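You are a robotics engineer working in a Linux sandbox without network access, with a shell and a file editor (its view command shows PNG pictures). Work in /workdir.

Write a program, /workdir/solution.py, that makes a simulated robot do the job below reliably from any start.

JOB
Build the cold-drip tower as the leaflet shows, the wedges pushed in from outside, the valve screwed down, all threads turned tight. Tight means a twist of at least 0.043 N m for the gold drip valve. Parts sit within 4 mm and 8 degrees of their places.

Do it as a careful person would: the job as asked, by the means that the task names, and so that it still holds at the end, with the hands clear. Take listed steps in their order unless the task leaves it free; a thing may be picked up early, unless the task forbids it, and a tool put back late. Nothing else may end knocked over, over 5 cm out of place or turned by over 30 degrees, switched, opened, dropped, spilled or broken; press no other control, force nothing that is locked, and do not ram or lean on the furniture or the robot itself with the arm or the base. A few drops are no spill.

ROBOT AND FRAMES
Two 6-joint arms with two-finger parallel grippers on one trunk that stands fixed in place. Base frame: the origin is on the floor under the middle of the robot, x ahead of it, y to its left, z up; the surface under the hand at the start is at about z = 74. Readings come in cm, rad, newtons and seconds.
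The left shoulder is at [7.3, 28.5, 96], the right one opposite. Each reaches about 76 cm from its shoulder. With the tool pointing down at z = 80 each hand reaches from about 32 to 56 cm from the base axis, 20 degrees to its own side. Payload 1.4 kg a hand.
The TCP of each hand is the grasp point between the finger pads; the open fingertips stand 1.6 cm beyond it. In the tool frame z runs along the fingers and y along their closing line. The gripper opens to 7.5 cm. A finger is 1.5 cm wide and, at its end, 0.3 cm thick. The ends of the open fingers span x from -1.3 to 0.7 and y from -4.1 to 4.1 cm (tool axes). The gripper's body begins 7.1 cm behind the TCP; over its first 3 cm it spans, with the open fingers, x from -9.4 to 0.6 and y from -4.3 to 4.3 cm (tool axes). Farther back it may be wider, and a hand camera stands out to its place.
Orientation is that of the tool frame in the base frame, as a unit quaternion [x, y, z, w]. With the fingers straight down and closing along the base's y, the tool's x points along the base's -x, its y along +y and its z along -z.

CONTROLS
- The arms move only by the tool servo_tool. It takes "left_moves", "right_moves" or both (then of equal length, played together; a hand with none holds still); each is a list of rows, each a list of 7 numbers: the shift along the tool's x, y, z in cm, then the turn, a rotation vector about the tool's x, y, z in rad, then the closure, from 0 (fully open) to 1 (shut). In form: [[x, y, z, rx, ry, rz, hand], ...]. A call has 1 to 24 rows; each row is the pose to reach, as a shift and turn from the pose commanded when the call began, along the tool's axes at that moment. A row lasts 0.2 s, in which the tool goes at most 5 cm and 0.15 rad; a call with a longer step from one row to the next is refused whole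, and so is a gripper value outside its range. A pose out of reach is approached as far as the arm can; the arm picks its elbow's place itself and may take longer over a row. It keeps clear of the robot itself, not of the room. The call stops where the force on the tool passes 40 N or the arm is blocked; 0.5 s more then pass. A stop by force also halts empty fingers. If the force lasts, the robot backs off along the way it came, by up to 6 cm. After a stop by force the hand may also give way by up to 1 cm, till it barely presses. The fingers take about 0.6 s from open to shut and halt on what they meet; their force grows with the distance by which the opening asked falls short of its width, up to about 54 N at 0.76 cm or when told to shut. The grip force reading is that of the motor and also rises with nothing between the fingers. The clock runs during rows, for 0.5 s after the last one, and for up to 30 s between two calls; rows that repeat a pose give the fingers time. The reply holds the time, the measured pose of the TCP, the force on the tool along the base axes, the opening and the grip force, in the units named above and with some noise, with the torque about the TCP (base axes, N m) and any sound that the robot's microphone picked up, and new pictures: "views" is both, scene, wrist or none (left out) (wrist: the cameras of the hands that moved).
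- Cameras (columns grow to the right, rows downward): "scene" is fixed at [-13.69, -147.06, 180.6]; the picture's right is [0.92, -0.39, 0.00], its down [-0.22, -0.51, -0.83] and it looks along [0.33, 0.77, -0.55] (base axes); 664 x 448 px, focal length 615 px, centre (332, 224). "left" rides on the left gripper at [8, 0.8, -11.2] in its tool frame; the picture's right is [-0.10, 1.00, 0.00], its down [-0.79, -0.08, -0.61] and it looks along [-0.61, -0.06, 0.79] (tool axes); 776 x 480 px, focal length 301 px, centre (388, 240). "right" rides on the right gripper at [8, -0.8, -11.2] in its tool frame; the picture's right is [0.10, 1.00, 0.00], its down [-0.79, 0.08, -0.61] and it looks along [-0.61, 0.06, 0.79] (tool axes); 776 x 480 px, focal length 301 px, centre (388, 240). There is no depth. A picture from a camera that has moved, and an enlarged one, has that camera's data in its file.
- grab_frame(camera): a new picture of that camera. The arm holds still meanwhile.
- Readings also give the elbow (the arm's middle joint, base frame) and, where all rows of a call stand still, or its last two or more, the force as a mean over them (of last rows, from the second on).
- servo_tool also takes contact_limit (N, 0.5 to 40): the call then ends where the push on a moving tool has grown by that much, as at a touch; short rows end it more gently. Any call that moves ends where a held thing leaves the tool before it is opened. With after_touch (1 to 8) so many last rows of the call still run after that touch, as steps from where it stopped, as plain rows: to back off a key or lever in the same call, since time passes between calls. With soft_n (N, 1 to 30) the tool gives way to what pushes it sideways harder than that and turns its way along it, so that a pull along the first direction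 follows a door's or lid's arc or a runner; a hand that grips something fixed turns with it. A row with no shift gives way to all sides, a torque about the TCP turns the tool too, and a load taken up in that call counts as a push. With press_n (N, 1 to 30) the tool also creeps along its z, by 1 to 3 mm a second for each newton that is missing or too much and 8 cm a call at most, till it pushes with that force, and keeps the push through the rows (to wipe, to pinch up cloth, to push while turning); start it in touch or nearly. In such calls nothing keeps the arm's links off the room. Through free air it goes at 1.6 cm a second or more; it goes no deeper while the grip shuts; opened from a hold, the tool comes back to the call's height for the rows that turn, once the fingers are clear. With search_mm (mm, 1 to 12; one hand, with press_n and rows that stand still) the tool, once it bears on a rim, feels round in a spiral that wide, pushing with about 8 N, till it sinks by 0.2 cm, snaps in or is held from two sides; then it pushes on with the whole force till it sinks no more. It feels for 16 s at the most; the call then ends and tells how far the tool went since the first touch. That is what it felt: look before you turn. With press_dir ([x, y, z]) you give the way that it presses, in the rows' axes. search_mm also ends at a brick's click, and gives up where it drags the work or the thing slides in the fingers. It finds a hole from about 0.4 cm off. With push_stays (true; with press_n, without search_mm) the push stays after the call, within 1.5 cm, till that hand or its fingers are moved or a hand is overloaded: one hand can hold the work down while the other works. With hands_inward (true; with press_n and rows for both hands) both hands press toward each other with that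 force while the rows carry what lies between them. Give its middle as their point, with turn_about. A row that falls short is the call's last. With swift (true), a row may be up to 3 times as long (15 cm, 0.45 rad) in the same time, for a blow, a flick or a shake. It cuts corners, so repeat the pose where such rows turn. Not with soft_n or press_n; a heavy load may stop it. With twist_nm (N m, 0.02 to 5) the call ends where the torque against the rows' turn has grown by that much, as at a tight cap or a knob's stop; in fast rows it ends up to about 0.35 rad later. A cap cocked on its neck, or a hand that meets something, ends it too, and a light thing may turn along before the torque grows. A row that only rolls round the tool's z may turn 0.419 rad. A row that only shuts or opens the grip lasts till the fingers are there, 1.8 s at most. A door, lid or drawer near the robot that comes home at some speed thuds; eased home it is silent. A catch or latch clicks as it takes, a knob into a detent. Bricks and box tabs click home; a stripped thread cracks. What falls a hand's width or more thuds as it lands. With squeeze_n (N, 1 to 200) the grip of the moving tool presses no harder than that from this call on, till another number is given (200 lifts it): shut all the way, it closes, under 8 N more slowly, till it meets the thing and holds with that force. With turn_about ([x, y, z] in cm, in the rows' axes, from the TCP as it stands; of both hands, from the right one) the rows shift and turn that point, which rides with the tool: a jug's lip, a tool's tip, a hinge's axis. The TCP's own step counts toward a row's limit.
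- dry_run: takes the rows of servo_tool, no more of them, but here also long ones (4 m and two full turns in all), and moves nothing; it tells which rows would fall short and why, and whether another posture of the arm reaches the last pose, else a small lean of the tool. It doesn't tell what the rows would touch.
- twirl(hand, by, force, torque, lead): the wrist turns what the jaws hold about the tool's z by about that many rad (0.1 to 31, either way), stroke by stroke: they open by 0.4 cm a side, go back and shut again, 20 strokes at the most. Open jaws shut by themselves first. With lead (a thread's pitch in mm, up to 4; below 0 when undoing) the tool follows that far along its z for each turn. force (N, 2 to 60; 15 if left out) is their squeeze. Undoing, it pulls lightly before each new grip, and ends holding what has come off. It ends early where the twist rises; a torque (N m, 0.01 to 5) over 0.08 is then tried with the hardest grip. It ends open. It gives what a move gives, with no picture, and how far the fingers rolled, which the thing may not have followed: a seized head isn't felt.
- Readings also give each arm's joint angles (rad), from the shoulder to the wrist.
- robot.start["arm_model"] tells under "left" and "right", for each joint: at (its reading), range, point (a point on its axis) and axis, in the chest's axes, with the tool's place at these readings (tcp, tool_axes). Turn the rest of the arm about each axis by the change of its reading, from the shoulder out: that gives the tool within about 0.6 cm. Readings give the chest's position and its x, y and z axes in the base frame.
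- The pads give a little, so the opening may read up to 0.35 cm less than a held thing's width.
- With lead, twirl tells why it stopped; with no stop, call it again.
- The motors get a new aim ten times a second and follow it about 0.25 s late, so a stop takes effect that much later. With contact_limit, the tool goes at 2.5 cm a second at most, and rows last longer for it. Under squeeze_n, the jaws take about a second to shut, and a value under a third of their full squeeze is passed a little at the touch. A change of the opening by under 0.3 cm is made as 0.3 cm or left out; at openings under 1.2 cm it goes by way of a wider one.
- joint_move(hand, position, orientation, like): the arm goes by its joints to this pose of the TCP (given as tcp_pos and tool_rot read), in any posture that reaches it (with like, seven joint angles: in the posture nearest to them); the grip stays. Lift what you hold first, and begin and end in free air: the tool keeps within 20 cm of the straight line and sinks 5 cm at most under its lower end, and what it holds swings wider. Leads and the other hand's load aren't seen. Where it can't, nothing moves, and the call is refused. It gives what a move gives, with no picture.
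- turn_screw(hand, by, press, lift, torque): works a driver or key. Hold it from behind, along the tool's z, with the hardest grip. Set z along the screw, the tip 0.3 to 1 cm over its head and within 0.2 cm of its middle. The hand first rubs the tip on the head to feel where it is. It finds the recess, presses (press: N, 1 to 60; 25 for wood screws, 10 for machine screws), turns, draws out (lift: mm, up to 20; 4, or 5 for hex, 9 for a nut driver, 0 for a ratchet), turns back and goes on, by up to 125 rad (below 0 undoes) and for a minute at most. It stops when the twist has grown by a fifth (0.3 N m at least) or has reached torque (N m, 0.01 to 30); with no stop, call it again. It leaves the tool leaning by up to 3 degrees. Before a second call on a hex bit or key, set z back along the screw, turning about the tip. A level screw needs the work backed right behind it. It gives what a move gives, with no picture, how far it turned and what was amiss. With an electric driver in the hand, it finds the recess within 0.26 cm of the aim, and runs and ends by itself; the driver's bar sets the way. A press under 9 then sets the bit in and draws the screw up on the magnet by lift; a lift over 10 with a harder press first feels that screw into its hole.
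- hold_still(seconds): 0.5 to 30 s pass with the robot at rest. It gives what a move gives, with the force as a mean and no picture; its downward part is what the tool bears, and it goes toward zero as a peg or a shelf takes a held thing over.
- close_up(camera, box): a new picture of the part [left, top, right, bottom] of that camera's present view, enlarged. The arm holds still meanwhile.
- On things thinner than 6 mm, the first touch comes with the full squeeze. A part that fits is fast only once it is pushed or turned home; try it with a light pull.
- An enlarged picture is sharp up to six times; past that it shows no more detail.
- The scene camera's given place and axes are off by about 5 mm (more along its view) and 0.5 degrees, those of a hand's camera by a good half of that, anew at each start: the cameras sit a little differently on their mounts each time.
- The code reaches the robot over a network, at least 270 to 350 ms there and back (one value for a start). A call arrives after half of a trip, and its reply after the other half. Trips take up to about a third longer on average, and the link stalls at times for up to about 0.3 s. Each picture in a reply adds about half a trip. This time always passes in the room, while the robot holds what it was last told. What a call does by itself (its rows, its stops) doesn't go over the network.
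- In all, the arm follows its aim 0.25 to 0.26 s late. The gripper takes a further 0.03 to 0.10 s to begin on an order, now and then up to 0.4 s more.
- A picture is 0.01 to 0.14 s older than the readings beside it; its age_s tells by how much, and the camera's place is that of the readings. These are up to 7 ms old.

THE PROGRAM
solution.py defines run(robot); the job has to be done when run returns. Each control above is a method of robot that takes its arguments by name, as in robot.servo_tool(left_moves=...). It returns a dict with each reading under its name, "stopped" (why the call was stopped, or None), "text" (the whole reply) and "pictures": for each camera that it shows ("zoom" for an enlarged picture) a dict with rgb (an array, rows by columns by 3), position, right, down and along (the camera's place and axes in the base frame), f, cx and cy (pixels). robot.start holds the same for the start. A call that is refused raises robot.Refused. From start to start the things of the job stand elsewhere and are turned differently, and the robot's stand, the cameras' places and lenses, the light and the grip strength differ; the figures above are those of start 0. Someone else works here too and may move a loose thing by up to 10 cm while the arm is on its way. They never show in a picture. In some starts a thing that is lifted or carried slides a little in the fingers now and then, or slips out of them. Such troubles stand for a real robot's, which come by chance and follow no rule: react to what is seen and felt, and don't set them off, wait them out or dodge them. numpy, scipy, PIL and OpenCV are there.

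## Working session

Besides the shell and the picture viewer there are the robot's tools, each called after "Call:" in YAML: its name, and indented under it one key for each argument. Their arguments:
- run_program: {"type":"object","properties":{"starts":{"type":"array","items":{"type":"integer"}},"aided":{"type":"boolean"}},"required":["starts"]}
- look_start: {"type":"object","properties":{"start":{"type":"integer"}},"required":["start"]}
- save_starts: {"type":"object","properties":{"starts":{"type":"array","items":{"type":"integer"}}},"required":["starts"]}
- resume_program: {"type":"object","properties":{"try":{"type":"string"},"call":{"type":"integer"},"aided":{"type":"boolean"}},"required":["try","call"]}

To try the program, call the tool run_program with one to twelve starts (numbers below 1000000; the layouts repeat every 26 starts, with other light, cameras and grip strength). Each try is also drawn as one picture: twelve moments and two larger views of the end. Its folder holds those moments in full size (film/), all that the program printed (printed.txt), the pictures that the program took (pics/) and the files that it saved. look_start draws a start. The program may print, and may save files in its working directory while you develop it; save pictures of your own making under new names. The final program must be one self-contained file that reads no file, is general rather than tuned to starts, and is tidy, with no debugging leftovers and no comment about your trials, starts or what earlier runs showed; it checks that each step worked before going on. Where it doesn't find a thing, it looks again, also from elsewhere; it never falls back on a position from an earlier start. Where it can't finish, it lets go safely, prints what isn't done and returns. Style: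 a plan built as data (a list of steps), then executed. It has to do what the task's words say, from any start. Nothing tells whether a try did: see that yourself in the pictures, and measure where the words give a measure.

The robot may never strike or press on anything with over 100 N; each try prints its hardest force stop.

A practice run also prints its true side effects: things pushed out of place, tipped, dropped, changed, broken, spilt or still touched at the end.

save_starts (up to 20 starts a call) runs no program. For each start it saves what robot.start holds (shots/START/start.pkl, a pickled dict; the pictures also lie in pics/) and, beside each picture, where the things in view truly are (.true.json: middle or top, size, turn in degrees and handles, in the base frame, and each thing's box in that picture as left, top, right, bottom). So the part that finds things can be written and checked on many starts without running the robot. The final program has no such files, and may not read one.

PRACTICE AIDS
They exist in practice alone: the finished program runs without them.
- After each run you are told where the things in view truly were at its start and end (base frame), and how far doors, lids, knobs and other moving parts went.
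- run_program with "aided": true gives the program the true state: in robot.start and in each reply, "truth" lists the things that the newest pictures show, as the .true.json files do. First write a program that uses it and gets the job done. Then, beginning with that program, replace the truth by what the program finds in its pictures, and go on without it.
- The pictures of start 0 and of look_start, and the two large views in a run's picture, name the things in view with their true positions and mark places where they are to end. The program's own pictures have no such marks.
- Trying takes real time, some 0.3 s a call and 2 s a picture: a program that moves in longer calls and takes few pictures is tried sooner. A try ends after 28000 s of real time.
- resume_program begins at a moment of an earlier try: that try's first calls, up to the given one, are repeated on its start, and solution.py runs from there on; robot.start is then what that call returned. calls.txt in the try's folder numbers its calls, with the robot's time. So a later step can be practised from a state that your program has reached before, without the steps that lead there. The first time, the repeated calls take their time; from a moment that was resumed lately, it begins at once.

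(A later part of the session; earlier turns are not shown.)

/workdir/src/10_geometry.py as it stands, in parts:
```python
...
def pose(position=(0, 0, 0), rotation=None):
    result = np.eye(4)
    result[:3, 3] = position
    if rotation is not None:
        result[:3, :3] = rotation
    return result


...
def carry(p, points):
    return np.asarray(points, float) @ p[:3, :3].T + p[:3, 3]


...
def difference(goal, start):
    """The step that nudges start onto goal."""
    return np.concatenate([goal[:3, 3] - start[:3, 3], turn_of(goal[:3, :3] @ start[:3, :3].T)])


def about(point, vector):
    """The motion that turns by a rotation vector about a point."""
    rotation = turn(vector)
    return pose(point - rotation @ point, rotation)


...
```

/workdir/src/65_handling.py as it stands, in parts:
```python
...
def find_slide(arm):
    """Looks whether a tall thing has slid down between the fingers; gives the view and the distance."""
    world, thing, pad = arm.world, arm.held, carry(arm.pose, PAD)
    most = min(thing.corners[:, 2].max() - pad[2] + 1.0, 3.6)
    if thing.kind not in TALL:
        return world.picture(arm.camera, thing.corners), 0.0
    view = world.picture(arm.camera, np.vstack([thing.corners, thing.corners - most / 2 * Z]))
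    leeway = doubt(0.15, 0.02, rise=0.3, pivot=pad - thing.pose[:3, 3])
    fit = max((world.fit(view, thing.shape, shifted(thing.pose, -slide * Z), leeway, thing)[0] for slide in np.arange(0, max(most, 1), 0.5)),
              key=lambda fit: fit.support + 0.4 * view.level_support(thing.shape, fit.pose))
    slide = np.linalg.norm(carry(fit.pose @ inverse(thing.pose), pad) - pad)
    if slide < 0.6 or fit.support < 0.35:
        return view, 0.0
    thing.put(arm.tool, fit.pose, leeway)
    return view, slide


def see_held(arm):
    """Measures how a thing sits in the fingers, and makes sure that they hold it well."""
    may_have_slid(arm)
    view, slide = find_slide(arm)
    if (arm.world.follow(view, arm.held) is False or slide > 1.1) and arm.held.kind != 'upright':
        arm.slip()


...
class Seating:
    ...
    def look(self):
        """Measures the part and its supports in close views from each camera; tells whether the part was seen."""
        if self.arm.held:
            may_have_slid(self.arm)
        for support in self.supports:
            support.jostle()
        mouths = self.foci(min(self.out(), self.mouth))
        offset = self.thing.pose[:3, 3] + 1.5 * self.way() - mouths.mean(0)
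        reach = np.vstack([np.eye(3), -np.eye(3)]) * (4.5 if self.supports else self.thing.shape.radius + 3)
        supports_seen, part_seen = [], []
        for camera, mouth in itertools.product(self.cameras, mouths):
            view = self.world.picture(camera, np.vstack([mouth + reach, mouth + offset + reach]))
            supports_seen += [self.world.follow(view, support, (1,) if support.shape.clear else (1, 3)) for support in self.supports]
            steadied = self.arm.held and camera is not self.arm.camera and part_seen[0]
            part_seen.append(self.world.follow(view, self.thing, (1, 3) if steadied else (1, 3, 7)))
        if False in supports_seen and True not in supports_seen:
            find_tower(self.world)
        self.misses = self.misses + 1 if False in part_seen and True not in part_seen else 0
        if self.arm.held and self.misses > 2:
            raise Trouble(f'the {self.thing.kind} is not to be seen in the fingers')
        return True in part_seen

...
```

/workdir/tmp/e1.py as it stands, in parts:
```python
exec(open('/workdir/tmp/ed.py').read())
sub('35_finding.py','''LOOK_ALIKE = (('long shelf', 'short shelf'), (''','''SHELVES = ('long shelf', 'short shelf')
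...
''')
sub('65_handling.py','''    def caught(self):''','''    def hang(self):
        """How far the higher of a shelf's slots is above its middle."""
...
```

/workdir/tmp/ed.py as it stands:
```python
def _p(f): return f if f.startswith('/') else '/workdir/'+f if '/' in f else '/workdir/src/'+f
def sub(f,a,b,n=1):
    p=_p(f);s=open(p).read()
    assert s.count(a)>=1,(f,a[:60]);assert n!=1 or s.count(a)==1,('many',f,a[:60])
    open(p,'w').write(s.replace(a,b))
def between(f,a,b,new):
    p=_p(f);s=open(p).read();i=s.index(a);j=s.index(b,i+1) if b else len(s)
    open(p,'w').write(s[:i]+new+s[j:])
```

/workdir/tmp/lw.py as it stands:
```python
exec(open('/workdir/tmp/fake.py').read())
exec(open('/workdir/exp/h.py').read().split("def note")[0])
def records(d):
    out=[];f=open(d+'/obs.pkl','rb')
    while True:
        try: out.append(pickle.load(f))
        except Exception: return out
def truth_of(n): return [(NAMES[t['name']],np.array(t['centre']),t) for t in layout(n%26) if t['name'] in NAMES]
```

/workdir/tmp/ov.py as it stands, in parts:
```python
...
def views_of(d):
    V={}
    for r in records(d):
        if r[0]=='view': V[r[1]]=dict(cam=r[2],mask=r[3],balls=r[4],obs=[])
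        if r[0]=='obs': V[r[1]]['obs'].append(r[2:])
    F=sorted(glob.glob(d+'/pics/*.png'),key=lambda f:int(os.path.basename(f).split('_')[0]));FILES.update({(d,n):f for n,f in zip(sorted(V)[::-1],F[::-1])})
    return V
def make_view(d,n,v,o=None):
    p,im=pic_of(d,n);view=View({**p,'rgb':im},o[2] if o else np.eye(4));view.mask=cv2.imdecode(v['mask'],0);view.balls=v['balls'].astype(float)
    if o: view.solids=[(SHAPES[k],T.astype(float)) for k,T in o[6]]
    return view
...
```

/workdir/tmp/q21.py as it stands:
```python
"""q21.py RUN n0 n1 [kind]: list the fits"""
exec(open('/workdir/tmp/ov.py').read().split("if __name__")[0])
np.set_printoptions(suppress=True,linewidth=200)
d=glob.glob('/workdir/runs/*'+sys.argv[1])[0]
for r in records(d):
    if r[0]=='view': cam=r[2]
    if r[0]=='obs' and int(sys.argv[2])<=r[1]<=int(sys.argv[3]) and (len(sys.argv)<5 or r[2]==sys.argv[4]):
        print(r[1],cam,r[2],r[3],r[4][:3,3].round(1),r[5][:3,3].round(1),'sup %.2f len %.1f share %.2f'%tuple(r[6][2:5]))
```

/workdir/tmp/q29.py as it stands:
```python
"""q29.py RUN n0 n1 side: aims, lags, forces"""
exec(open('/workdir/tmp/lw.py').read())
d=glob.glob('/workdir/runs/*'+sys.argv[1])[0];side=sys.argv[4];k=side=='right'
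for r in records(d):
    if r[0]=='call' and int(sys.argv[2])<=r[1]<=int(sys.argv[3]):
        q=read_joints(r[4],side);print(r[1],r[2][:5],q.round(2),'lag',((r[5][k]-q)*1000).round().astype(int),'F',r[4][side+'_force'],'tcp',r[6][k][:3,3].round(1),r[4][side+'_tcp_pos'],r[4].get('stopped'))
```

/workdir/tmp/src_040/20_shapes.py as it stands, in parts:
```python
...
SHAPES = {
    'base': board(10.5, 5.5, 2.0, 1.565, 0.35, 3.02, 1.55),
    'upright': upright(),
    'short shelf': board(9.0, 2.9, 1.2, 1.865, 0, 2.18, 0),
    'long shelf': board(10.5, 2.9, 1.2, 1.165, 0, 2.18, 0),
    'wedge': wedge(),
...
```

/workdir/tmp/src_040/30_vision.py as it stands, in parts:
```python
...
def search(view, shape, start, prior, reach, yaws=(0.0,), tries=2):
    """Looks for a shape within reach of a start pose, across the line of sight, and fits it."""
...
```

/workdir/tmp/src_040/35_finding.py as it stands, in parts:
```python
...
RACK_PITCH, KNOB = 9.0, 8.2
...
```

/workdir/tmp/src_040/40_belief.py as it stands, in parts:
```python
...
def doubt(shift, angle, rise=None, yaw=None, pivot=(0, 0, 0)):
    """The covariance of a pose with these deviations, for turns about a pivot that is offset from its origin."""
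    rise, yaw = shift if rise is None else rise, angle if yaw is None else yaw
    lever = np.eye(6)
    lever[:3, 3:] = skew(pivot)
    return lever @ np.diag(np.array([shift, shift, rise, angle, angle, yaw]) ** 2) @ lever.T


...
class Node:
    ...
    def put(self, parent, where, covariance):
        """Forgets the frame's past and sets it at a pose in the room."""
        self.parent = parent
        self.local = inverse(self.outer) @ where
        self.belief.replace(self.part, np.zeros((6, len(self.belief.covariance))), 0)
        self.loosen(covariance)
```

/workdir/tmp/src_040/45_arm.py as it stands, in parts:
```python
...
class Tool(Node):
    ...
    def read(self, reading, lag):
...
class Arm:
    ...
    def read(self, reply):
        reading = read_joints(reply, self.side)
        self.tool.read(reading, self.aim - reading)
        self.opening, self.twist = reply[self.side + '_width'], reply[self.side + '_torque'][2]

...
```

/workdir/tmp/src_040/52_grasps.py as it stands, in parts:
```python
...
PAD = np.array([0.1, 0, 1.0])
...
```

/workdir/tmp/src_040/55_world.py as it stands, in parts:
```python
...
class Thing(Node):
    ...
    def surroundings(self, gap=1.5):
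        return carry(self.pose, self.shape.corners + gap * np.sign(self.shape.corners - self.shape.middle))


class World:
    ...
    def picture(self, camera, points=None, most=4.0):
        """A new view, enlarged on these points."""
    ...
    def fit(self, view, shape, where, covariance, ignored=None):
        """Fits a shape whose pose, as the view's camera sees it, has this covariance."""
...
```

```bash
cd /workdir && sed -n '/STEP valve/,/STEP screw/p' runs/040_start54/log.txt | cut -c1-170 | awk 'NR<32 || !/steer/' | head -80
```

```text
1015 1653.7 STEP valve
1015 1653.7 PICK valve right cost 2.08 tilt 72 [ 62.94 -42.58  74.73]
1022 1666.7   steer r tool z6.50 [1.7 0.7 4.4] [-4 -9  1] x0.9 F [-2.1, 1.0, 2.8] w 4.14  r:sta92 r:val68 r:val71
1024 1670.3   steer r tool z4.37 [-1.8  1.  -0.6] [ 6  6 -4] x0.7 F [-9.8, 1.1, 2.2] w 4.14  r:val69
1026 1673.7   steer r tool z2.27 [-1.1  0.1 -0. ] [ 3  7 -1] x0.7 F [-11.1, 1.0, 1.5] w 4.14  r:val67
1031 1684.8   held [ -1.27   2.49   1.48 -24.47  -0.62  22.4 ] w 2.46
1031 1684.8 PLACE valve
1046 1717.7   cams [[30.0, -20.0, 109.0], [11.0, 13.0, 107.0]]
1049 1722.3   steer r valve z29.94 [1.  1.8 0.4] [13 -7  6] x0.6 F [4.3, 0.1, 3.4] w 2.46 2 l:lid81 l:val14! l:val41! r:lid100 r:val91 l:lid81 l:val14! l:val40!
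1052 1725.9   steer r valve z28.66 [0.3 0.9 0.2] [3 0 5] x0.9 F [3.8, 2.9, 3.4] w 2.46  r:lid93 r:val89 l:lid80 l:val20! l:val36!
1058 1733.3   DROP valve False gate 6.95 out 7.11 [-5.8 -1.6] :lid93 r:val92 l:lid80 l:val20! l:val33!
1061 1736.8   steer r valve z29.06 [-2.7 -2.5 -3.5] [ 7 12 -2] x3.3 F [0.1, -1.2, -4.7] w 2.46  r:lid82 r:val90 l:lid82 l:val15! l:val33!
1064 1740.5   steer r valve z28.53 [1.4 1.3 1.9] [13 -6 15] x1.8 F [4.0, 0.1, 2.2] w 2.46  r:lid95 r:val92 l:lid80 l:val15! l:val33!
1067 1744.0   steer r valve z28.54 [1.  1.2 1.8] [14 -6 19] x1.4 F [2.5, -1.0, -0.1] w 2.46  r:lid95 r:val88 l:lid80 l:val15! l:val33!
1070 1747.4   steer r valve z28.58 [1.2 1.1 1.3] [12 -8 20] x1.4 F [2.3, -0.2, 0.2] w 2.46  r:lid93 r:val91 l:lid80 l:val18! l:val34!
1073 1750.9   steer r valve z28.57 [1.2 0.7 1.6] [ 14 -10  25] x1.5 F [2.9, -0.3, 0.4] w 2.46  r:lid93 r:val90 l:lid80 l:val17! l:val33!
1076 1754.4   steer r valve z28.57 [1.2 1.1 1.5] [ 15 -11  25] x1.5 F [0.9, 0.3, -0.1] w 2.46  r:lid93 r:val90 l:lid80 l:val16! l:val35!
1079 1757.9   steer r valve z28.57 [1.3 1.2 1.6] [ 16 -12  25] x1.6 F [1.3, -0.1, 0.0] w 2.46  r:lid93 r:val91 l:lid80 l:val18! l:val36!
1082 1761.3   steer r valve z28.83 [-0.5 -0.4 -1.1] [ 9 -5 26] x0.7 F [5.4, 0.5, 2.3] w 2.46  r:lid93 r:val90 l:lid81 l:val15! l:val40!
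1088 1768.7   DROP valve False gate 6.95 out 7.07 [-0.8 -1. ] :lid94 r:val95 l:lid82 l:val15! l:val30!
1091 1772.5   steer r valve z28.57 [-10.4  -3.7   1.7] [ 16 -17  28] x10.1 F [-4.5, -2.1, -5.8] w 2.46  r:lid49! r:lid95 r:val89 l:lid81 l:val17! l:val30!
1094 1776.4   steer r valve z28.73 [ 0.   0.3 -0. ] [6 3 8] x0.3 F [4.1, 2.4, 2.1] w 2.46  r:lid97 r:val90 l:lid81 l:val17! l:val30!
1100 1783.7   DROP valve False gate 6.95 out 7.0 [-2.1 -2.7] :lid93 r:val91 l:lid81 l:val17! l:val30!
1103 1787.3   steer r valve z29.03 [-7.5 -0.4 -3. ] [8 5 4] x7.9 F [0.5, 1.3, -4.1] w 2.46  r:lid78 r:val92 l:lid82 l:val15! l:val26!
1106 1790.9   steer r valve z28.75 [ 1.2 -0.9 -0.3] [  5   0 -11] x1.2 F [3.8, 0.7, 4.2] w 2.46  r:lid94 r:val92 l:lid81 l:val14! l:val29!
1109 1794.4   steer r valve z28.68 [-1.3  1.4  0.4] [14  2  5] x1.4 F [3.3, -0.2, 1.6] w 2.46  r:lid94 r:val91 l:lid81 l:val13! l:val31!
1112 1798.0   steer r valve z28.68 [0.5 0.7 0.3] [14 -2 -3] x0.7 F [1.3, -0.5, -1.4] w 2.46  r:lid96 r:val94 l:lid81 l:val16! l:val33!
1118 1805.5   DROP valve False gate 6.95 out 6.95 [-1.2 -1.7] :lid98 r:val94 l:lid81 l:val14! l:val35!
1121 1809.5   steer r valve z28.56 [-4.2  0.2  1.7] [18 -3 28] x4.0 F [2.8, 0.4, -0.1] w 2.46  r:lid95 r:val87 l:lid81 l:val15! l:val31!
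1124 1813.3   steer r valve z28.76 [ 0.1  1.5 -0.3] [ 7 -5 40] x1.5 F [5.8, 0.5, 3.7] w 2.46  r:lid97 r:val90 l:lid81 l:val17! l:val28!
1127 1816.9   steer r valve z28.53 [-2.   0.2  2. ] [ 9 -8 39] x1.7 F [-1.1, -0.8, 2.3] w 2.46  r:lid95 r:val92 l:lid81 l:val18! l:val31!
1151 1846.0   DROP valve True gate 6.95 out 6.75 [-2.4 -0.9] :lid84 r:val93 l:lid82 l:val21! l:val27!
1174 1875.4   DROP valve True gate 6.95 out 6.71 [0.7 0.6] :lid97 r:val99 l:lid81 l:val21! l:val30!
1204 1915.2   DROP valve True gate 6.95 out 6.72 [-2.8 -2.1] :lid98 r:val98 l:lid78 l:val30! l:val31!
1223 1939.4   DROP valve True gate 6.95 out 6.7 [-0.8 -0.5] :lid96 r:val98 l:lid79 l:val23! l:val29!
1232 1951.5 TROUBLE the valve does not go into its place
1234 1958.6 PLACE valve
1248 1984.0   cams [[23.0, -7.0, 107.0], [47.0, 24.0, 111.0]]
1257 1995.8   DROP valve True gate 6.95 out 6.79 [-0.5  0. ] :lid97 r:val97 l:lid80 l:val37! l:val35!
1280 2025.9   DROP valve True gate 6.95 out 6.78 [ 0.3 -0.7] :lid97 r:val96 l:lid79 l:val45! l:val29!
1333 2092.5   DROP valve False gate 6.95 out 6.84 [-3.8 -1.7] :lid90 r:val98 l:lid78 l:val37! l:val38!
1345 2107.1   DROP valve False gate 6.95 out 6.82 [-2.  -3.9] l:val46! r:lid74 r:val97 l:lid81 l:val50
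1369 2135.4   DROP valve False gate 6.95 out 6.81 [-3.9 -1.9] :lid95 r:val97 l:lid79 l:val23! l:val31!
1387 2157.0   DROP valve True gate 6.95 out 6.8 [-1.3 -1. ] :lid97 r:val96 l:lid79 l:val49! l:val48!
1410 2186.4   DROP valve True gate 6.95 out 6.2 [-0.4 -5.4] :lid63 r:val98 l:lid74 l:val44! l:val25!
1426 2208.8   DROP valve True gate 6.95 out 6.73 [ 0.2 -2.7] :lid96 r:val97 l:lid78 l:val47! l:val27!
1435 2220.7 TROUBLE the valve does not go into its place
1439 2232.3 PLACE valve
1451 2249.7   cams [[33.0, -19.0, 107.0], [11.0, 13.0, 107.0]]
1481 2286.5   DROP valve True gate 6.95 out 6.77 [ 1.2 -0.4] :lid99 r:val93 l:lid81 l:val18! l:val29!
1504 2315.9   DROP valve True gate 6.95 out 6.78 [-2.1 -0.9] :lid93 r:val94 l:lid81 l:val18! l:val27!
1531 2349.8   DROP valve True gate 6.95 out 6.75 [-2.1 -0.5] :lid87 r:val93 l:lid82 l:val15! l:val23!
1552 2376.7   DROP valve True gate 6.95 out 6.76 [-0.3  0. ] :lid94 r:val90 l:lid81 l:val13! l:val24!
1571 2401.5   DROP valve True gate 6.95 out 6.48 [ 0.2 -0.5] :lid88 r:val82 l:lid82 l:val11! l:val14!
1592 2431.2 TROUBLE the valve is not to be seen in the fingers
1594 2438.6 PLACE valve
1596 2442.7 TROUBLE the valve has slipped
1605 2468.3 PICK valve right cost 1.66 tilt 60 [ 63.24 -42.68  75.03]
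1609 2472.4 TROUBLE the valve is not where it was
1625 2479.2   searched right [ 54. -37. 103.] missing ['valve'] unsure [('valve', [59.0, -43.0])]
1642 2479.2   searched scene [ 24. -39. 185.] missing ['valve'] unsure [('valve', [59.0, -43.0])]
1642 2479.2 PICK valve right cost 2.01 tilt 130 [ 58.97 -43.02  74.86]
1661 2537.4   held [  1.06  -0.24   1.3   -0.97 -15.69  -3.39] w 2.51
1661 2537.4 PLACE the table
1666 2544.1   cams [[29.0, -19.0, 81.0]]
1672 2554.7   DROP valve True gate 0.3 out 0.09 [2.4 1.2]  r:val80
1675 2559.5   check [  2.3   1.7  -0.7   5.  -16.2  19. ]  r:val72
1675 2559.5 PICK valve right cost 1.29 tilt 72 [ 39.78 -18.25  74.94]
1691 2588.1   held [ 0.29  0.06  1.13  4.15 -3.76  1.66] w 2.46
1691 2588.1 PLACE valve
1706 2619.0   cams [[21.0, -4.0, 109.0], [56.0, 36.0, 109.0]]
1715 2630.5   DROP valve True gate 6.95 out 6.49 [ 0.1 -0.5]  r:lid97 r:val100 l:lid78 l:val100
1728 2647.7   check [-0.1  0.2 -2.4 -1.4 -0.8  4.2] :lid73 r:val96 l:lid74 l:val80
1729 2650.4 SNAP valve cpu 254
1729 2650.4 STEP screw the valve down
```

```bash
cd /workdir && python3 tmp/ov.py 040_start54 1026 1031 1048 1049 1057 1058
```

```text
(no output)
```

View /workdir/tmp/v.png

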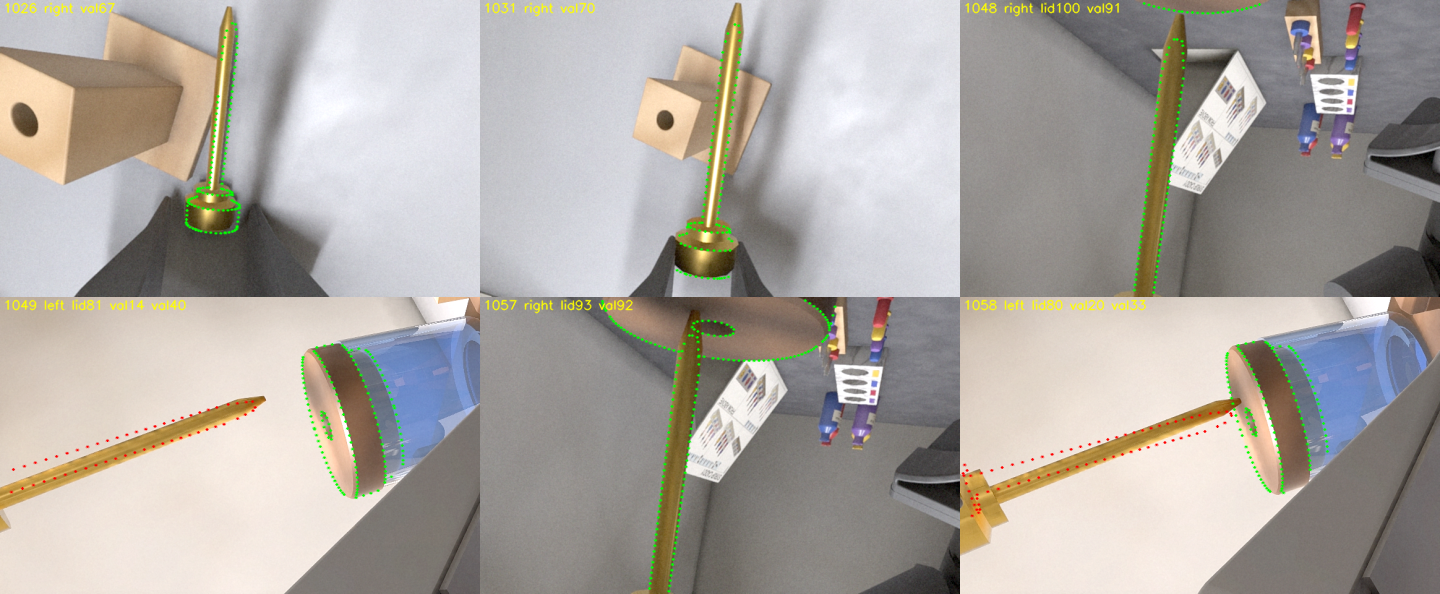

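```bash
cd /workdir && cat src/40_belief.py | sed -n 1,107p | grep -n "def put" -A14; grep -n "def doubt" -A10 src/*.py; grep -n "def resting" -A14 src/35_finding.py; grep -n "^def search" -A32 src/30_vision.py; grep -n "'obs'" exp/h.py | cut -c1-300; grep -n "def readings" -A10 src/35_finding.py
```

```text
102:    def put(self, parent, where, covariance):
103-        """Forgets the frame's past and sets it at a pose in the room."""
104-        self.parent = parent
105-        self.local = inverse(self.outer) @ where
106-        self.belief.replace(self.part, np.zeros((6, len(self.belief.covariance))), 0)
107-        self.loosen(covariance)
src/40_belief.py:17:def doubt(shift, angle, rise=None, yaw=None, pivot=(0, 0, 0)):
src/40_belief.py-18-    """The covariance of a pose with these deviations, for turns about a pivot that is offset from its origin."""
src/40_belief.py-19-    rise, yaw = shift if rise is None else rise, angle if yaw is None else yaw
src/40_belief.py-20-    lever = np.eye(6)
src/40_belief.py-21-    lever[:3, 3:] = skew(pivot)
src/40_belief.py-22-    return lever @ np.diag(np.array([shift, shift, rise, angle, angle, yaw]) ** 2) @ lever.T
src/40_belief.py-23-
src/40_belief.py-24-
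src/40_belief.py-25-class Belief:
src/40_belief.py-26-    """A Kalman filter over the errors of all nodes; each node owns a slice of the covariance."""
src/40_belief.py-27-
--
src/40_belief.py:81:    def doubt_from(self, other, point):
src/40_belief.py-82-        """The covariance of this frame's pose as seen from another, about a point."""
src/40_belief.py-83-        slope = self.slope(point) - other.slope(point)
src/40_belief.py-84-        return slope @ self.belief.covariance @ slope.T
src/40_belief.py-85-
src/40_belief.py-86-    def correct(self, step):
src/40_belief.py-87-        self.local = nudged(self.local, step)
src/40_belief.py-88-
src/40_belief.py-89-    def loosen(self, covariance):
src/40_belief.py-90-        """Adds doubt that is given in the room's axes."""
src/40_belief.py-91-        axes = np.kron(np.eye(2), self.outer[:3, :3])
24:def resting(kind, x, y, yaw):
25-    """The pose of a thing that lies in its usual way with its middle over a spot."""
26-    lean, height = {'valve': (84 * DEG, 0.48), 'leaflet': (0.55, 0), 'upright': (0, 0.4),
27-                    'short shelf': (0, 0.7), 'long shelf': (0, 0.7)}.get(kind, (0, 0))
28-    rotation = turn(Z * yaw) @ turn(Y * lean)
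29-    return pose((*((x, y) - (rotation @ SHAPES[kind].middle)[:2]), TABLE + height), rotation)
30-
31-
32:def resting_doubt(kind, where, shift=1.0, yaw=0.2):
33-    """How far a thing that rests on the table may be from its usual pose."""
34-    rise, lean = {'valve': (0.04, 0.07), 'leaflet': (1.5, 0.05), 'upright': (0.03, 0.006), 'short shelf': (0.6, 0.1),
35-                  'long shelf': (0.6, 0.1)}.get(kind, (0.01, 0.002))
36-    pivot = where[:3, :3] @ (KNOB * Z if kind == 'valve' else SHAPES[kind].middle * (1, 1, 0))
37-    return doubt(shift, lean, rise, yaw if KINDS[kind].turns else 1e-3, pivot)
38-
39-
40-def readings(kind, where):
41-    """A pose, and for a wedge the three others that its head alone would allow."""
42-    return [about(carry(where, -X), Z * quarter * np.pi / 2) @ where for quarter in range(4 if kind == 'wedge' else 1)]
43-
44-
45-def ramp(values, low, high):
46-    return np.clip((values - low) / (high - low), 0, 1)
206:def search(view, shape, start, prior, reach, yaws=(0.0,), tries=2):
207-    """Looks for a shape within reach of a start pose, across the line of sight, and fits it."""
208-    ray = carry(start, shape.middle) - view.camera[:3, 3]
209-    pixel = np.linalg.norm(ray) / view.focal
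210-    scale = 2 ** int(np.clip(np.log2(reach / pixel / 7), 0, np.clip(np.log2(shape.radius / pixel / 12), 0, 3)))
211-    sideways = unit(cross(ray, Z) + 1e-3 * X)
212-    onward = cross(Z, sideways) / max(abs(unit(ray)[2]), 0.4) if abs(unit(ray)[2]) > 0.3 else unit(cross(sideways, ray))
213-    grid = np.arange(-int(reach / pixel / scale), int(reach / pixel / scale) + 1, max(1, int(reach / pixel / scale / 14))) * pixel * scale
214-    shifts = (grid[:, None, None] * sideways + grid[None, :, None] * onward).reshape(-1, 3)
215-    starts = [about(carry(start, shape.middle), Z * yaw) @ start for yaw in yaws]
216-    scores = np.array([match(view, shape, s, shifts, scale) for s in starts])
217-    fits = []
218-    for _ in range(tries):
219-        i, j = np.unravel_index(scores.argmax(), scores.shape)
220-        fits.append(fit_pose(view, shape, shifted(starts[i], shifts[j]), prior, 2.0 * pixel * scale, start))
221-        scores[max(i - 1, 0):i + 2, np.linalg.norm(shifts - shifts[j], axis=1) < 3 * pixel * scale] = 0
222-    return max(fits, key=lambda f: f.support)
45:    if 'obs' in _S and 'left_force' in r: pickle.dump(('call',_S['n'],control,{x:y for x,y in k.items() if 'moves' not in x},{x:y for x,y in r.items() if x not in('pictures','text','truth')},[a.aim for a in w.arms],[a.pose for a in w.arms]),_S['obs'])
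48:    if 'obs' in _S and r.get('truth') and r.get('pictures'): pickle.dump(('truth',_S['n'],r['truth']),_S['obs'])
53:    if 'obs' in _S: pickle.dump(('view',v.n,camera.name,cv2.imencode('.png',v.mask)[1],v.balls.astype(np.float32)),_S['obs'])
61:    if 'obs' in _S: pickle.dump(('obs',view.n,thing.kind,None if r is None else bool(r>=a[1]),cam,b,tuple(f),_S['cov'],sol),_S['obs']);_S['obs'].flush()
40:def readings(kind, where):
41-    """A pose, and for a wedge the three others that its head alone would allow."""
42-    return [about(carry(where, -X), Z * quarter * np.pi / 2) @ where for quarter in range(4 if kind == 'wedge' else 1)]
43-
44-
45-def ramp(values, low, high):
46-    return np.clip((values - low) / (high - low), 0, 1)
47-
48-
49-def stuffs(view):
50-    """For each kind of stuff, how much each pixel of the halved picture looks like it, judged against the table."""
```

```bash
cd /workdir && cat > tmp/q44.py <<'EOF'
__name__='x';exec(open('/workdir/tmp/ov.py').read())
d='/workdir/runs/040_start54';V=views_of(d)
C={r[1]:r for r in records(d) if r[0]=='call'}
for n in (1021,1022,1026,1031,1034,1035,1036,1048,1049,1058):
  if n not in V: continue
  O=[o for o in V[n]['obs'] if o[0]=='valve']
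  if not O: continue
  o=O[0];view=make_view(d,n,V[n],o);T=o[3];S=SHAPES['valve']
  tool=C[max(k for k in C if k<=n)][6][1];pad=carry(T,KNOB*Z)
  prior=np.linalg.inv(doubt(0.2,0.02,pivot=pad-T[:3,3]))
  out=[]
  for a in np.linspace(-.2,.2,9):
    st=about(pad,a*tool[:3,1])@T
    f=search(view,S,st,prior,0.7)
    out.append('%.2f:%d/%.2f'%(a,f.support*100,difference(f.pose,T)[3:]@tool[:3,1]))
  print(n,V[n]['cam'],'was %d'%(o[4][2]*100),*out)
EOF
python3 tmp/q44.py; grep -n "'valve'" src/20_shapes.py | cut -c1-300; grep -n "^def fit_pose" -A48 src/30_vision.py
```

```text
1022 right was 71 -0.20:61/-0.20 -0.15:62/-0.15 -0.10:65/-0.10 -0.05:62/-0.05 0.00:71/0.00 0.05:68/0.05 0.10:77/0.10 0.15:85/0.15 0.20:79/0.20
1026 right was 67 -0.20:64/-0.19 -0.15:65/-0.14 -0.10:65/-0.10 -0.05:67/-0.05 0.00:67/0.00 0.05:77/0.05 0.10:79/0.10 0.15:84/0.15 0.20:64/0.20
1031 right was 70 -0.20:62/-0.20 -0.15:62/-0.15 -0.10:64/-0.10 -0.05:65/-0.05 0.00:71/0.00 0.05:75/0.05 0.10:74/0.10 0.15:86/0.15 0.20:84/0.20
1048 right was 91 -0.20:83/-0.20 -0.15:91/-0.15 -0.10:91/-0.10 -0.05:93/-0.05 0.00:91/0.00 0.05:91/0.05 0.10:97/0.10 0.15:97/0.15 0.20:98/0.20
1049 left was 14 -0.20:7/-0.19 -0.15:11/-0.14 -0.10:16/-0.08 -0.05:23/-0.03 0.00:27/0.02 0.05:33/0.08 0.10:97/0.15 0.15:98/0.15 0.20:92/0.16
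1058 left was 20 -0.20:12/-0.19 -0.15:21/-0.14 -0.10:16/-0.08 -0.05:24/-0.03 0.00:25/0.02 0.05:40/0.08 0.10:49/0.14 0.15:89/0.17 0.20:92/0.17
204:    'valve': turned([(0, 0), (0.15, 0), (0.3, 0.74), (0.3, 7.0), (0.87, 7.0), (0.87, 7.6), (1.3, 7.6), (1.3, 8.72), (0.9, 8.9), (0, 8.9)],
146:def fit_pose(view, shape, start, prior, slack=0.3, centre=None):
147-    """Fits a shape to a view from a start that is within slack of the truth.
148-
149-    prior is the information about the pose, which holds around centre (the start if left out)."""
150-    where, centre, prior = start, start if centre is None else centre, block_diag(prior, np.eye(3))
151-    pixels_per_cm = view.focal / np.linalg.norm(carry(start, shape.middle) - view.camera[:3, 3])
152-    spread = max(slack * pixels_per_cm, 2.0)
153-    for spread in np.geomspace(spread, 1.3, 3 + int(2 * np.log2(spread / 1.3))):
154-        scale = 2 ** int(np.clip(np.log2(spread / 2.5), 0, 3))
155-        points, tangents, length = view.edges(shape, where, gap=max(4.0, 2.0 * scale))
156-        if len(points) < 10:
157-            return Fit(start, np.zeros((6, 6)), 0.0, 0.0, 0.0)
158-        pixels, normal, slope = view.normals(shape, where, points, tangents)
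159-        offset, strength = nearest_edges(view.steps(pixels, normal, int(2 * spread / scale) + 1, scale), spread / scale)
160-        offset, step = offset * scale, np.zeros(9)
161-        trust = np.minimum(strength / 3, 1) * min(1.0, 25 / len(points)) / ((0.35 * spread) ** 2 + (0.025 * pixels_per_cm) ** 2)
162-        spots, apart = pixels + normal * offset[:, None], length / len(points)
163-        trust *= ~rivals(spots, normal, points, tangents, apart * pixels_per_cm, 1.2 * scale)
164-        away = np.pad(difference(centre, where), (0, 3))
165-        for width in (1.5, 0.8, 0.5, 0.5):
166-            weight = trust / (1 + ((offset - slope @ step) / (width * spread)) ** 2) ** 2
167-            information = slope.T @ (slope * weight[:, None])
168-            step = np.linalg.solve(information + prior, slope.T @ (weight * offset) + prior @ away)
169-        where = nudged(where, step[:6])
170-    found = (np.abs(offset - slope @ step) < max(1.0, 0.035 * pixels_per_cm)) & (strength > max(1.0, 3 * view.grain))
171-    spots = np.where(found[:, None], spots, pixels)
172-    weight = 1 / (cdist(spots, spots) <= 0.55 * apart * pixels_per_cm).sum(1)
173-    share = (len(points) >= 20) * length / view.whole_length(shape, where)
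174-    return Fit(where, size_aside(information), weight @ found / weight.sum(), weight.sum() * apart, share)
175-
176-
177-def edge_maps(view, scale):
178-    """For eight directions of an edge's normal, how strong such an edge is at or near each pixel."""
179-    key = 'edges', scale
180-    if key not in view.levels:
181-        image = view.level(scale)
182-        gx, gy = cv2.Sobel(image, cv2.CV_32F, 1, 0) / 8, cv2.Sobel(image, cv2.CV_32F, 0, 1) / 8
183-        xx, xy, yy = (cv2.GaussianBlur(cv2.transform(p, np.full((1, 3), 1 / 3)), (0, 0), 0.7) for p in (gx * gx, gx * gy, gy * gy))
184-        maps = []
185-        for a in np.arange(8) * np.pi / 8:
186-            contrast = np.sqrt(np.maximum((xx - yy) * np.float32(np.cos(2 * a)) + xy * np.float32(2 * np.sin(2 * a)) - 0.7 * (xx + yy), 0) / 0.3)
187-            maps.append(cv2.GaussianBlur(contrast / (contrast + 2), (0, 0), 0.8))
188-        view.levels[key] = (np.array(maps) * 255).astype(np.uint8)
189-    return view.levels[key]
190-
191-
192-def match(view, shape, where, shifts, scale):
193-    """How well the shape's edges meet the picture's, for each shift of its pose."""
194-    points, tangents, _ = view.edges(shape, where, gap=3.0 * scale, most=90)
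```

```bash
cd /workdir && cat > tmp/p.py <<'EOF'
exec(open('/workdir/tmp/ed.py').read())
sub('65_handling.py','''def see_held(arm):''','''def find_swing(arm, view):
    """Looks whether a held valve, whose tip may have lain on something, points another way than is believed."""
    world, thing, pad = arm.world, arm.held, carry(arm.pose, PAD)
    if thing and thing.kind == 'valve':
        leeway = doubt(0.25, 0.03, pivot=pad - thing.pose[:3, 3])
        fits = [world.fit(view, thing.shape, about(pad, angle * arm.pose[:3, 1]) @ thing.pose, leeway, thing)[0]
                for angle in sorted(np.linspace(-0.2, 0.2, 9), key=abs)]
        best = max(fits, key=lambda fit: fit.support)
        if best.support > max(fits[0].support + 0.08, 0.7):
            thing.put(arm.tool, best.pose, leeway)


def see_held(arm):''')
sub('65_handling.py','''    view, slide = find_slide(arm)
    if (arm''','''    view, slide = find_slide(arm)
    find_swing(arm, view)
    if (arm''')
sub('65_handling.py','''        return world.picture(arm.camera, thing.corners), 0.0''','''        return world.picture(arm.camera, thing.surroundings(0.3)), 0.0''')
sub('65_handling.py','''(1, 3) if steadied else (1, 3, 7)))
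''','''(1, 3) if steadied else (1, 3, 7)))
            if part_seen[-1] is False:
                find_swing(self.arm, view)
''')
EOF
python3 tmp/p.py; sed -n '/STEP long shelf/,/STEP first wedge/p' runs/040_start63/log.txt | cut -c1-170 | head -50;  python3 tmp/q21.py 040_start63 945 1015 "long shelf" | cut -c1-150
```

```text
 931 1307.7 STEP long shelf
 931 1307.7 PICK long shelf left cost 2.03 tilt 45 [47.55 19.99 75.77]
 939 1324.9   steer l tool z6.43 [ 4.5 -0.7  1.2] [-8 -2  1] x0.9 F [3.5, 2.0, 1.3] w 7.33  l:res96 l:rac99 l:sho80 l:upr81 l:bas- l:sta76 l:upr- l:lon87 l:lon86
 941 1328.3   steer l tool z4.81 [-2.3 -0.7 -2.4] [-9  4 -2] x1.0 F [1.4, 0.4, 4.1] w 7.33  l:lon87
 943 1331.7   steer l tool z3.20 [-0.3 -0.5 -1.8] [-8  5 -4] x1.1 F [0.0, 0.7, 3.0] w 7.33  l:lon89
 945 1334.4   steer l tool z3.04 [ 0.4 -0.2 -0.2] [-5  6  2] x0.2 F [-2.1, -0.3, 2.8] w 7.33  l:lon87
 948 1340.0   held [-0.03  0.26  0.   -0.75 -4.29 -6.84] w 5.74
 948 1340.0 PLACE the table
 953 1356.0 TROUBLE the long shelf has slipped
 962 1379.1 PICK long shelf left cost 2.27 tilt 45 [47.39 19.94 75.73]
 969 1390.2   steer l tool z6.68 [ 1.6 -0.3 -1.4] [  7 -11   9] x0.4 F [-0.7, 1.7, 2.2] w 7.33  l:res94 l:rac99 l:sho76 l:upr85 l:bas- l:sta78 l:upr- l:lon87 l:lon89
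 971 1393.6   steer l tool z4.71 [-1.2 -0.7 -1.7] [ 3 -3  0] x0.7 F [0.2, 2.0, 3.4] w 7.33  l:lon87
 973 1396.8   steer l tool z3.04 [-0.1  0.3 -0.5] [0 1 3] x0.3 F [0.7, 2.3, 3.3] w 7.33  l:lon92
 976 1402.3   held [ 0.35  0.1   0.1   1.85 -0.97 -0.72] w 5.74
 976 1402.3 PLACE the table
 981 1418.2 TROUBLE the long shelf has slipped
 992 1452.8 PICK long shelf left cost 3.95 tilt 45 [47.5  19.79 75.86]
 998 1461.5   steer l tool z6.67 [ 0.   0.2 -1.2] [-1  2 -5] x0.2 F [0.2, 1.2, 3.4] w 7.33 l:res95 l:rac100 l:sho67 l:upr83 l:bas- l:sta80 l:upr- l:lon90 l:lon86
1000 1464.9   steer l tool z4.23 [2.  0.7 3.3] [  2 -10  -3] x1.3 F [-3.1, 0.0, 1.3] w 7.33  l:lon89
1002 1467.7   steer l tool z4.44 [1.  0.3 1.2] [-1 -3 -2] x0.5 F [5.0, 1.4, -2.4] w 7.33  l:lon91
1004 1470.8   steer l tool z3.12 [ 0.1  0.2 -1.3] [0 2 1] x0.8 F [0.3, 1.0, 2.2] w 7.33  l:lon86
1007 1476.4   held [ 0.54  0.18  0.54  1.27 -0.52 -2.52] w 5.74
1007 1476.4 PLACE the table
1012 1492.8 TROUBLE the long shelf has slipped
1021 1518.4 PICK long shelf left cost 4.16 tilt 45 [47.36 19.81 75.85]
1027 1527.1   steer l tool z6.76 [-0.9 -0.1 -2.2] [0 2 2] x0.4 F [0.6, 1.3, 2.6] w 7.33 l:res96 l:rac100 l:sho67 l:upr75 l:bas- l:sta73 l:upr- l:lon89 l:lon87
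1029 1530.5   steer l tool z4.64 [-0.4 -1.  -0.9] [0 2 1] x0.4 F [1.0, 1.4, 3.1] w 7.33  l:lon85
1031 1533.7   steer l tool z3.03 [-0.5  0.3 -0.5] [ 1 -4 -2] x0.3 F [0.4, 0.6, 2.6] w 7.33  l:lon87
1034 1539.2   held [ 0.13  0.02 -0.09 -1.34  0.51  6.96] w 5.74
1034 1539.2 PLACE the table
1041 1552.1   cams [[29.0, -14.0, 89.0]]
1044 1561.0   steer l long shelf z1.55 [ 2.2 -2.4  4.5] [-15  -8  -1] x1.1 F [1.0, -0.3, 3.0] w 5.74  l:lon91 l:sta85 l:sho- l:wed87 l:val91 l:wed- l:lid77 l:lon93 l:lon8
1046 1563.6   steer l long shelf z2.04 [-1.2  0.1 -0.4] [-5  2 -7] x0.4 F [-4.5, 11.2, 0.3] w 5.74  l:lon78
1048 1566.5   steer l long shelf z0.33 [ 2.4 -2.1  3.7] [-11 -11   0] x1.9 F [-0.1, 2.4, 2.7] w 5.74  l:lon81
1050 1569.4   steer l long shelf z0.50 [-0.4 -0.4  2. ] [-7  1 -4] x1.0 F [-1.7, 3.9, 1.2] w 5.74  l:lon86
1052 1572.0   steer l long shelf z0.93 [-0.8  1.1 -2.3] [-9  1 -4] x1.2 F [-5.3, 12.8, 1.2] w 5.74  l:lon89
1054 1574.7   steer l long shelf z0.98 [-0.8  1.7 -2.8] [-7  3 -3] x1.4 F [1.1, -2.8, 1.6] w 5.74  l:lon88
1056 1577.3   steer l long shelf z0.27 [ 1.6 -2.9  4.3] [-16  -8  -6] x2.2 F [0.8, 0.0, 0.7] w 5.74  l:lon77
1058 1580.0   steer l long shelf z0.64 [ 0.2 -0.4  0.6] [-7 -6 -7] x0.3 F [-4.3, 10.7, 0.1] w 5.74  l:lon82
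1060 1582.6   DROP long shelf True gate 0.3 out 0.0 [ 0.8 -0.9]  l:lon79
1064 1590.5   check [ 0.6 -0.9 -0.2  0.5 -0.7 -3.9]  l:lon97
1064 1590.5 PICK long shelf right cost 0.84 tilt 30 [ 36.94 -29.91  74.62]
1077 1620.7   steer r tool z6.14 [0.3 0.2 1.6] [ 0 -6 -3] x0.3 F [0.9, 2.4, 2.5] w 7.28 r:sho98 r:upr- r:sta89 r:wed86 r:val76 r:wed86 r:lid92 r:lon95 r:lon96
1079 1624.1   steer r tool z3.89 [ 0.5  0.4 -0.2] [-3 -2  1] x0.2 F [-0.1, 1.7, 3.4] w 7.28  r:lon94
1081 1627.3   steer r tool z1.96 [0.7 0.7 0. ] [-3  1  6] x0.4 F [0.3, 1.7, 3.2] w 7.28  r:lon92
1084 1632.8   held [ 0.19 -0.15 -0.02  1.02 -2.58 -5.85] w 5.7
1084 1632.8 PLACE long shelf
1101 1656.9   cams [[31.0, -17.0, 108.0], [21.0, 22.0, 113.0]]
1106 1661.9   steer r long shelf z25.97 [-0.9  1.5 -0.7] [3 3 3] x0.5 F [2.2, -0.6, 3.2] w 5.7 6 r:upr- r:upr93 r:lon99 l:upr77 l:upr- l:lon82 l:upr- l:upr88 l:lon85
1111 1666.4   steer r long shelf z24.49 [-0.1  1.1  1.1] [ 8 -7  1] x1.2 F [7.9, 3.7, 2.6] w 5.7 96 r:upr- r:upr- r:lon98 l:upr83 l:upr- l:lon79 l:upr- l:upr95 l:lon82
945 left long shelf True [48.1 37.7 79.2] [47.5 20.  75.2] sup 0.87 len 44.2 share 0.58
948 left long shelf True [48.1 37.6 82. ] [47.4 20.  78.1] sup 0.94 len 45.4 share 0.56
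953 left long shelf False [52.2  5.6 80.7] [ 51.4 -12.1  76.6] sup 0.15 len 44.1 share 0.55
953 left long shelf False [52.2  5.6 80.7] [ 51.4 -12.1  76.6] sup 0.54 len 41.5 share 0.51
953 left long shelf False [52.2  5.6 80.7] [ 51.4 -12.1  76.6] sup 0.53 len 41.7 share 0.51
967 left long shelf True [48.2 43.4 84.9] [47.4 19.9 75.1] sup 0.88 len 63.8 share 0.91
969 left long shelf True [48.1 41.1 82.6] [47.5 19.9 75.2] sup 0.89 len 58.1 share 0.80
971 left long shelf True [48.3 39.1 80.7] [47.5 19.9 75.2] sup 0.88 len 50.5 share 0.69
973 left long shelf True [48.2 37.5 79.1] [47.5 19.9 75.1] sup 0.92 len 44.3 share 0.58
976 left long shelf True [48.1 37.5 82. ] [47.4 19.9 78. ] sup 0.93 len 44.6 share 0.57
981 left long shelf False [ 25.  -17.6  80.8] [ 40.  -26.9  76.8] sup 0.42 len 43.7 share 0.55
981 left long shelf False [ 25.  -17.6  80.8] [ 40.  -26.9  76.8] sup 0.50 len 43.8 share 0.55
981 left long shelf False [ 25.  -17.6  80.8] [ 40.  -26.9  76.8] sup 0.53 len 44.6 share 0.56
996 left long shelf True [48.1 43.1 85.1] [47.5 19.8 75.3] sup 0.90 len 65.5 share 0.95
998 left long shelf True [48.1 41.1 82.7] [47.4 19.9 75.2] sup 0.86 len 58.3 share 0.80
1000 left long shelf True [48.  39.  80.2] [47.4 19.9 75.2] sup 0.89 len 48.3 share 0.66
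1002 left long shelf True [48.1 39.1 80.5] [47.4 19.9 75.2] sup 0.91 len 49.5 share 0.67
1004 left long shelf True [48.2 37.5 79.2] [47.4 19.9 75.2] sup 0.87 len 45.1 share 0.60
1007 left long shelf True [48.1 37.6 82.1] [47.3 19.9 78.1] sup 0.94 len 45.3 share 0.56
1012 left long shelf False [ 28.5 -14.   89.5] [ 36.7 -29.6  85. ] sup 0.23 len 44.4 share 0.56
1012 left long shelf False [ 28.5 -14.   89.5] [ 36.7 -29.6  85. ] sup 0.41 len 44.6 share 0.57
1012 left long shelf False [ 28.5 -14.   89.5] [ 36.7 -29.6  85. ] sup 0.45 len 40.9 share 0.53
```

```bash
cd /workdir && python3 tmp/ov.py 040_start63 948 953 981 1012; python3 tmp/q29.py 040_start63 948 953 left | cut -c1-200
```

```text
949 servo [ 0.03  0.77  0.   -0.7  -0.73 -1.68] lag [ -2 -37 -16   7 -13  -7] F [-0.2, 1.0, -4.7] tcp [47.4 24.1 79.9] [47.34, 23.55, 79.47] None
950 servo [ 0.03  0.77  0.   -0.7  -0.73 -1.68] lag [ -2 -37 -16   7 -13  -7] F [0.6, 0.6, -4.9] tcp [47.4 24.1 79.9] [47.34, 23.55, 79.47] None
951 servo [ 0.08  0.42  0.09 -0.73 -0.72 -1.7 ] lag [  5 -37  20 -23   7  -9] F [8.4, 0.8, 0.2] tcp [48.8 26.2 91.8] [49.01, 25.9, 91.26] None
952 servo [-0.6   1.2  -0.74 -0.94 -0.58 -0.87] lag [  0  36 -50  -9   7  11] F [-12.5, 8.0, 1.2] tcp [51.4 -8.  78.5] [51.59, -8.73, 78.4] None
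```

View /workdir/tmp/v.png

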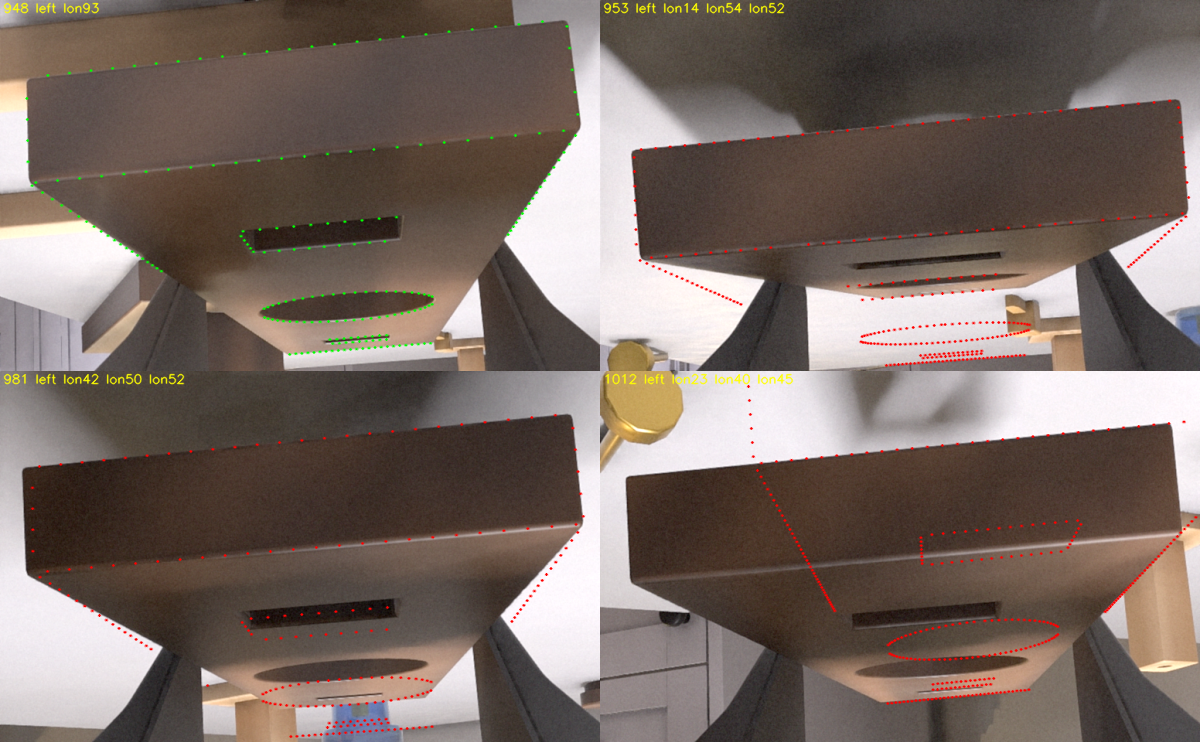

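```bash
cd /workdir && cat > tmp/q44.py <<'EOF'
__name__='x';exec(open('/workdir/tmp/ov.py').read())
d='/workdir/runs/040_start63';V=views_of(d)
C={r[1]:r for r in records(d) if r[0]=='call'}
for n in (948,953,981,1012,1039,1040):
  if n not in V: continue
  O=[o for o in V[n]['obs'] if o[0]=='long shelf']
  if not O: continue
  o=O[0];view=make_view(d,n,V[n],o);T=o[3];S=SHAPES['long shelf']
  tool=C[max(k for k in C if k<=n)][6][0];pad=carry(tool,PAD)
  prior=np.linalg.inv(doubt(0.25,0.03,pivot=pad-T[:3,3]))
  out=[]
  for a in np.linspace(-.3,.3,13):
    st=about(pad,a*tool[:3,1])@T
    f=search(view,S,st,prior,1.0)
    out.append('%.2f:%d/%.2f'%(a,f.support*100,difference(f.pose,T)[3:]@tool[:3,1]))
  print(n,V[n]['cam'],'was %d'%(o[4][2]*100),*out)
EOF
python3 tmp/q44.py
```

```text
948 left was 93 -0.30:29/-0.30 -0.25:21/-0.25 -0.20:26/-0.20 -0.15:30/-0.15 -0.10:29/-0.09 -0.05:46/-0.05 0.00:93/-0.00 0.05:65/0.01 0.10:33/0.12 0.15:28/0.15 0.20:29/0.18 0.25:54/0.22 0.30:23/0.31
953 left was 14 -0.30:17/-0.29 -0.25:18/-0.25 -0.20:26/-0.18 -0.15:27/-0.14 -0.10:23/-0.10 -0.05:38/-0.04 0.00:49/0.02 0.05:37/0.06 0.10:52/0.11 0.15:88/0.15 0.20:67/0.17 0.25:62/0.19 0.30:46/0.30
981 left was 42 -0.30:30/-0.29 -0.25:22/-0.24 -0.20:36/-0.20 -0.15:28/-0.14 -0.10:41/-0.08 -0.05:36/-0.04 0.00:49/-0.01 0.05:89/0.04 0.10:36/0.08 0.15:40/0.17 0.20:61/0.20 0.25:64/0.23 0.30:28/0.30
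1012 left was 23 -0.30:12/-0.28 -0.25:14/-0.24 -0.20:30/-0.18 -0.15:31/-0.14 -0.10:31/-0.09 -0.05:41/-0.03 0.00:46/0.01 0.05:93/0.06 0.10:65/0.07 0.15:59/0.18 0.20:66/0.21 0.25:65/0.24 0.30:56/0.27
```

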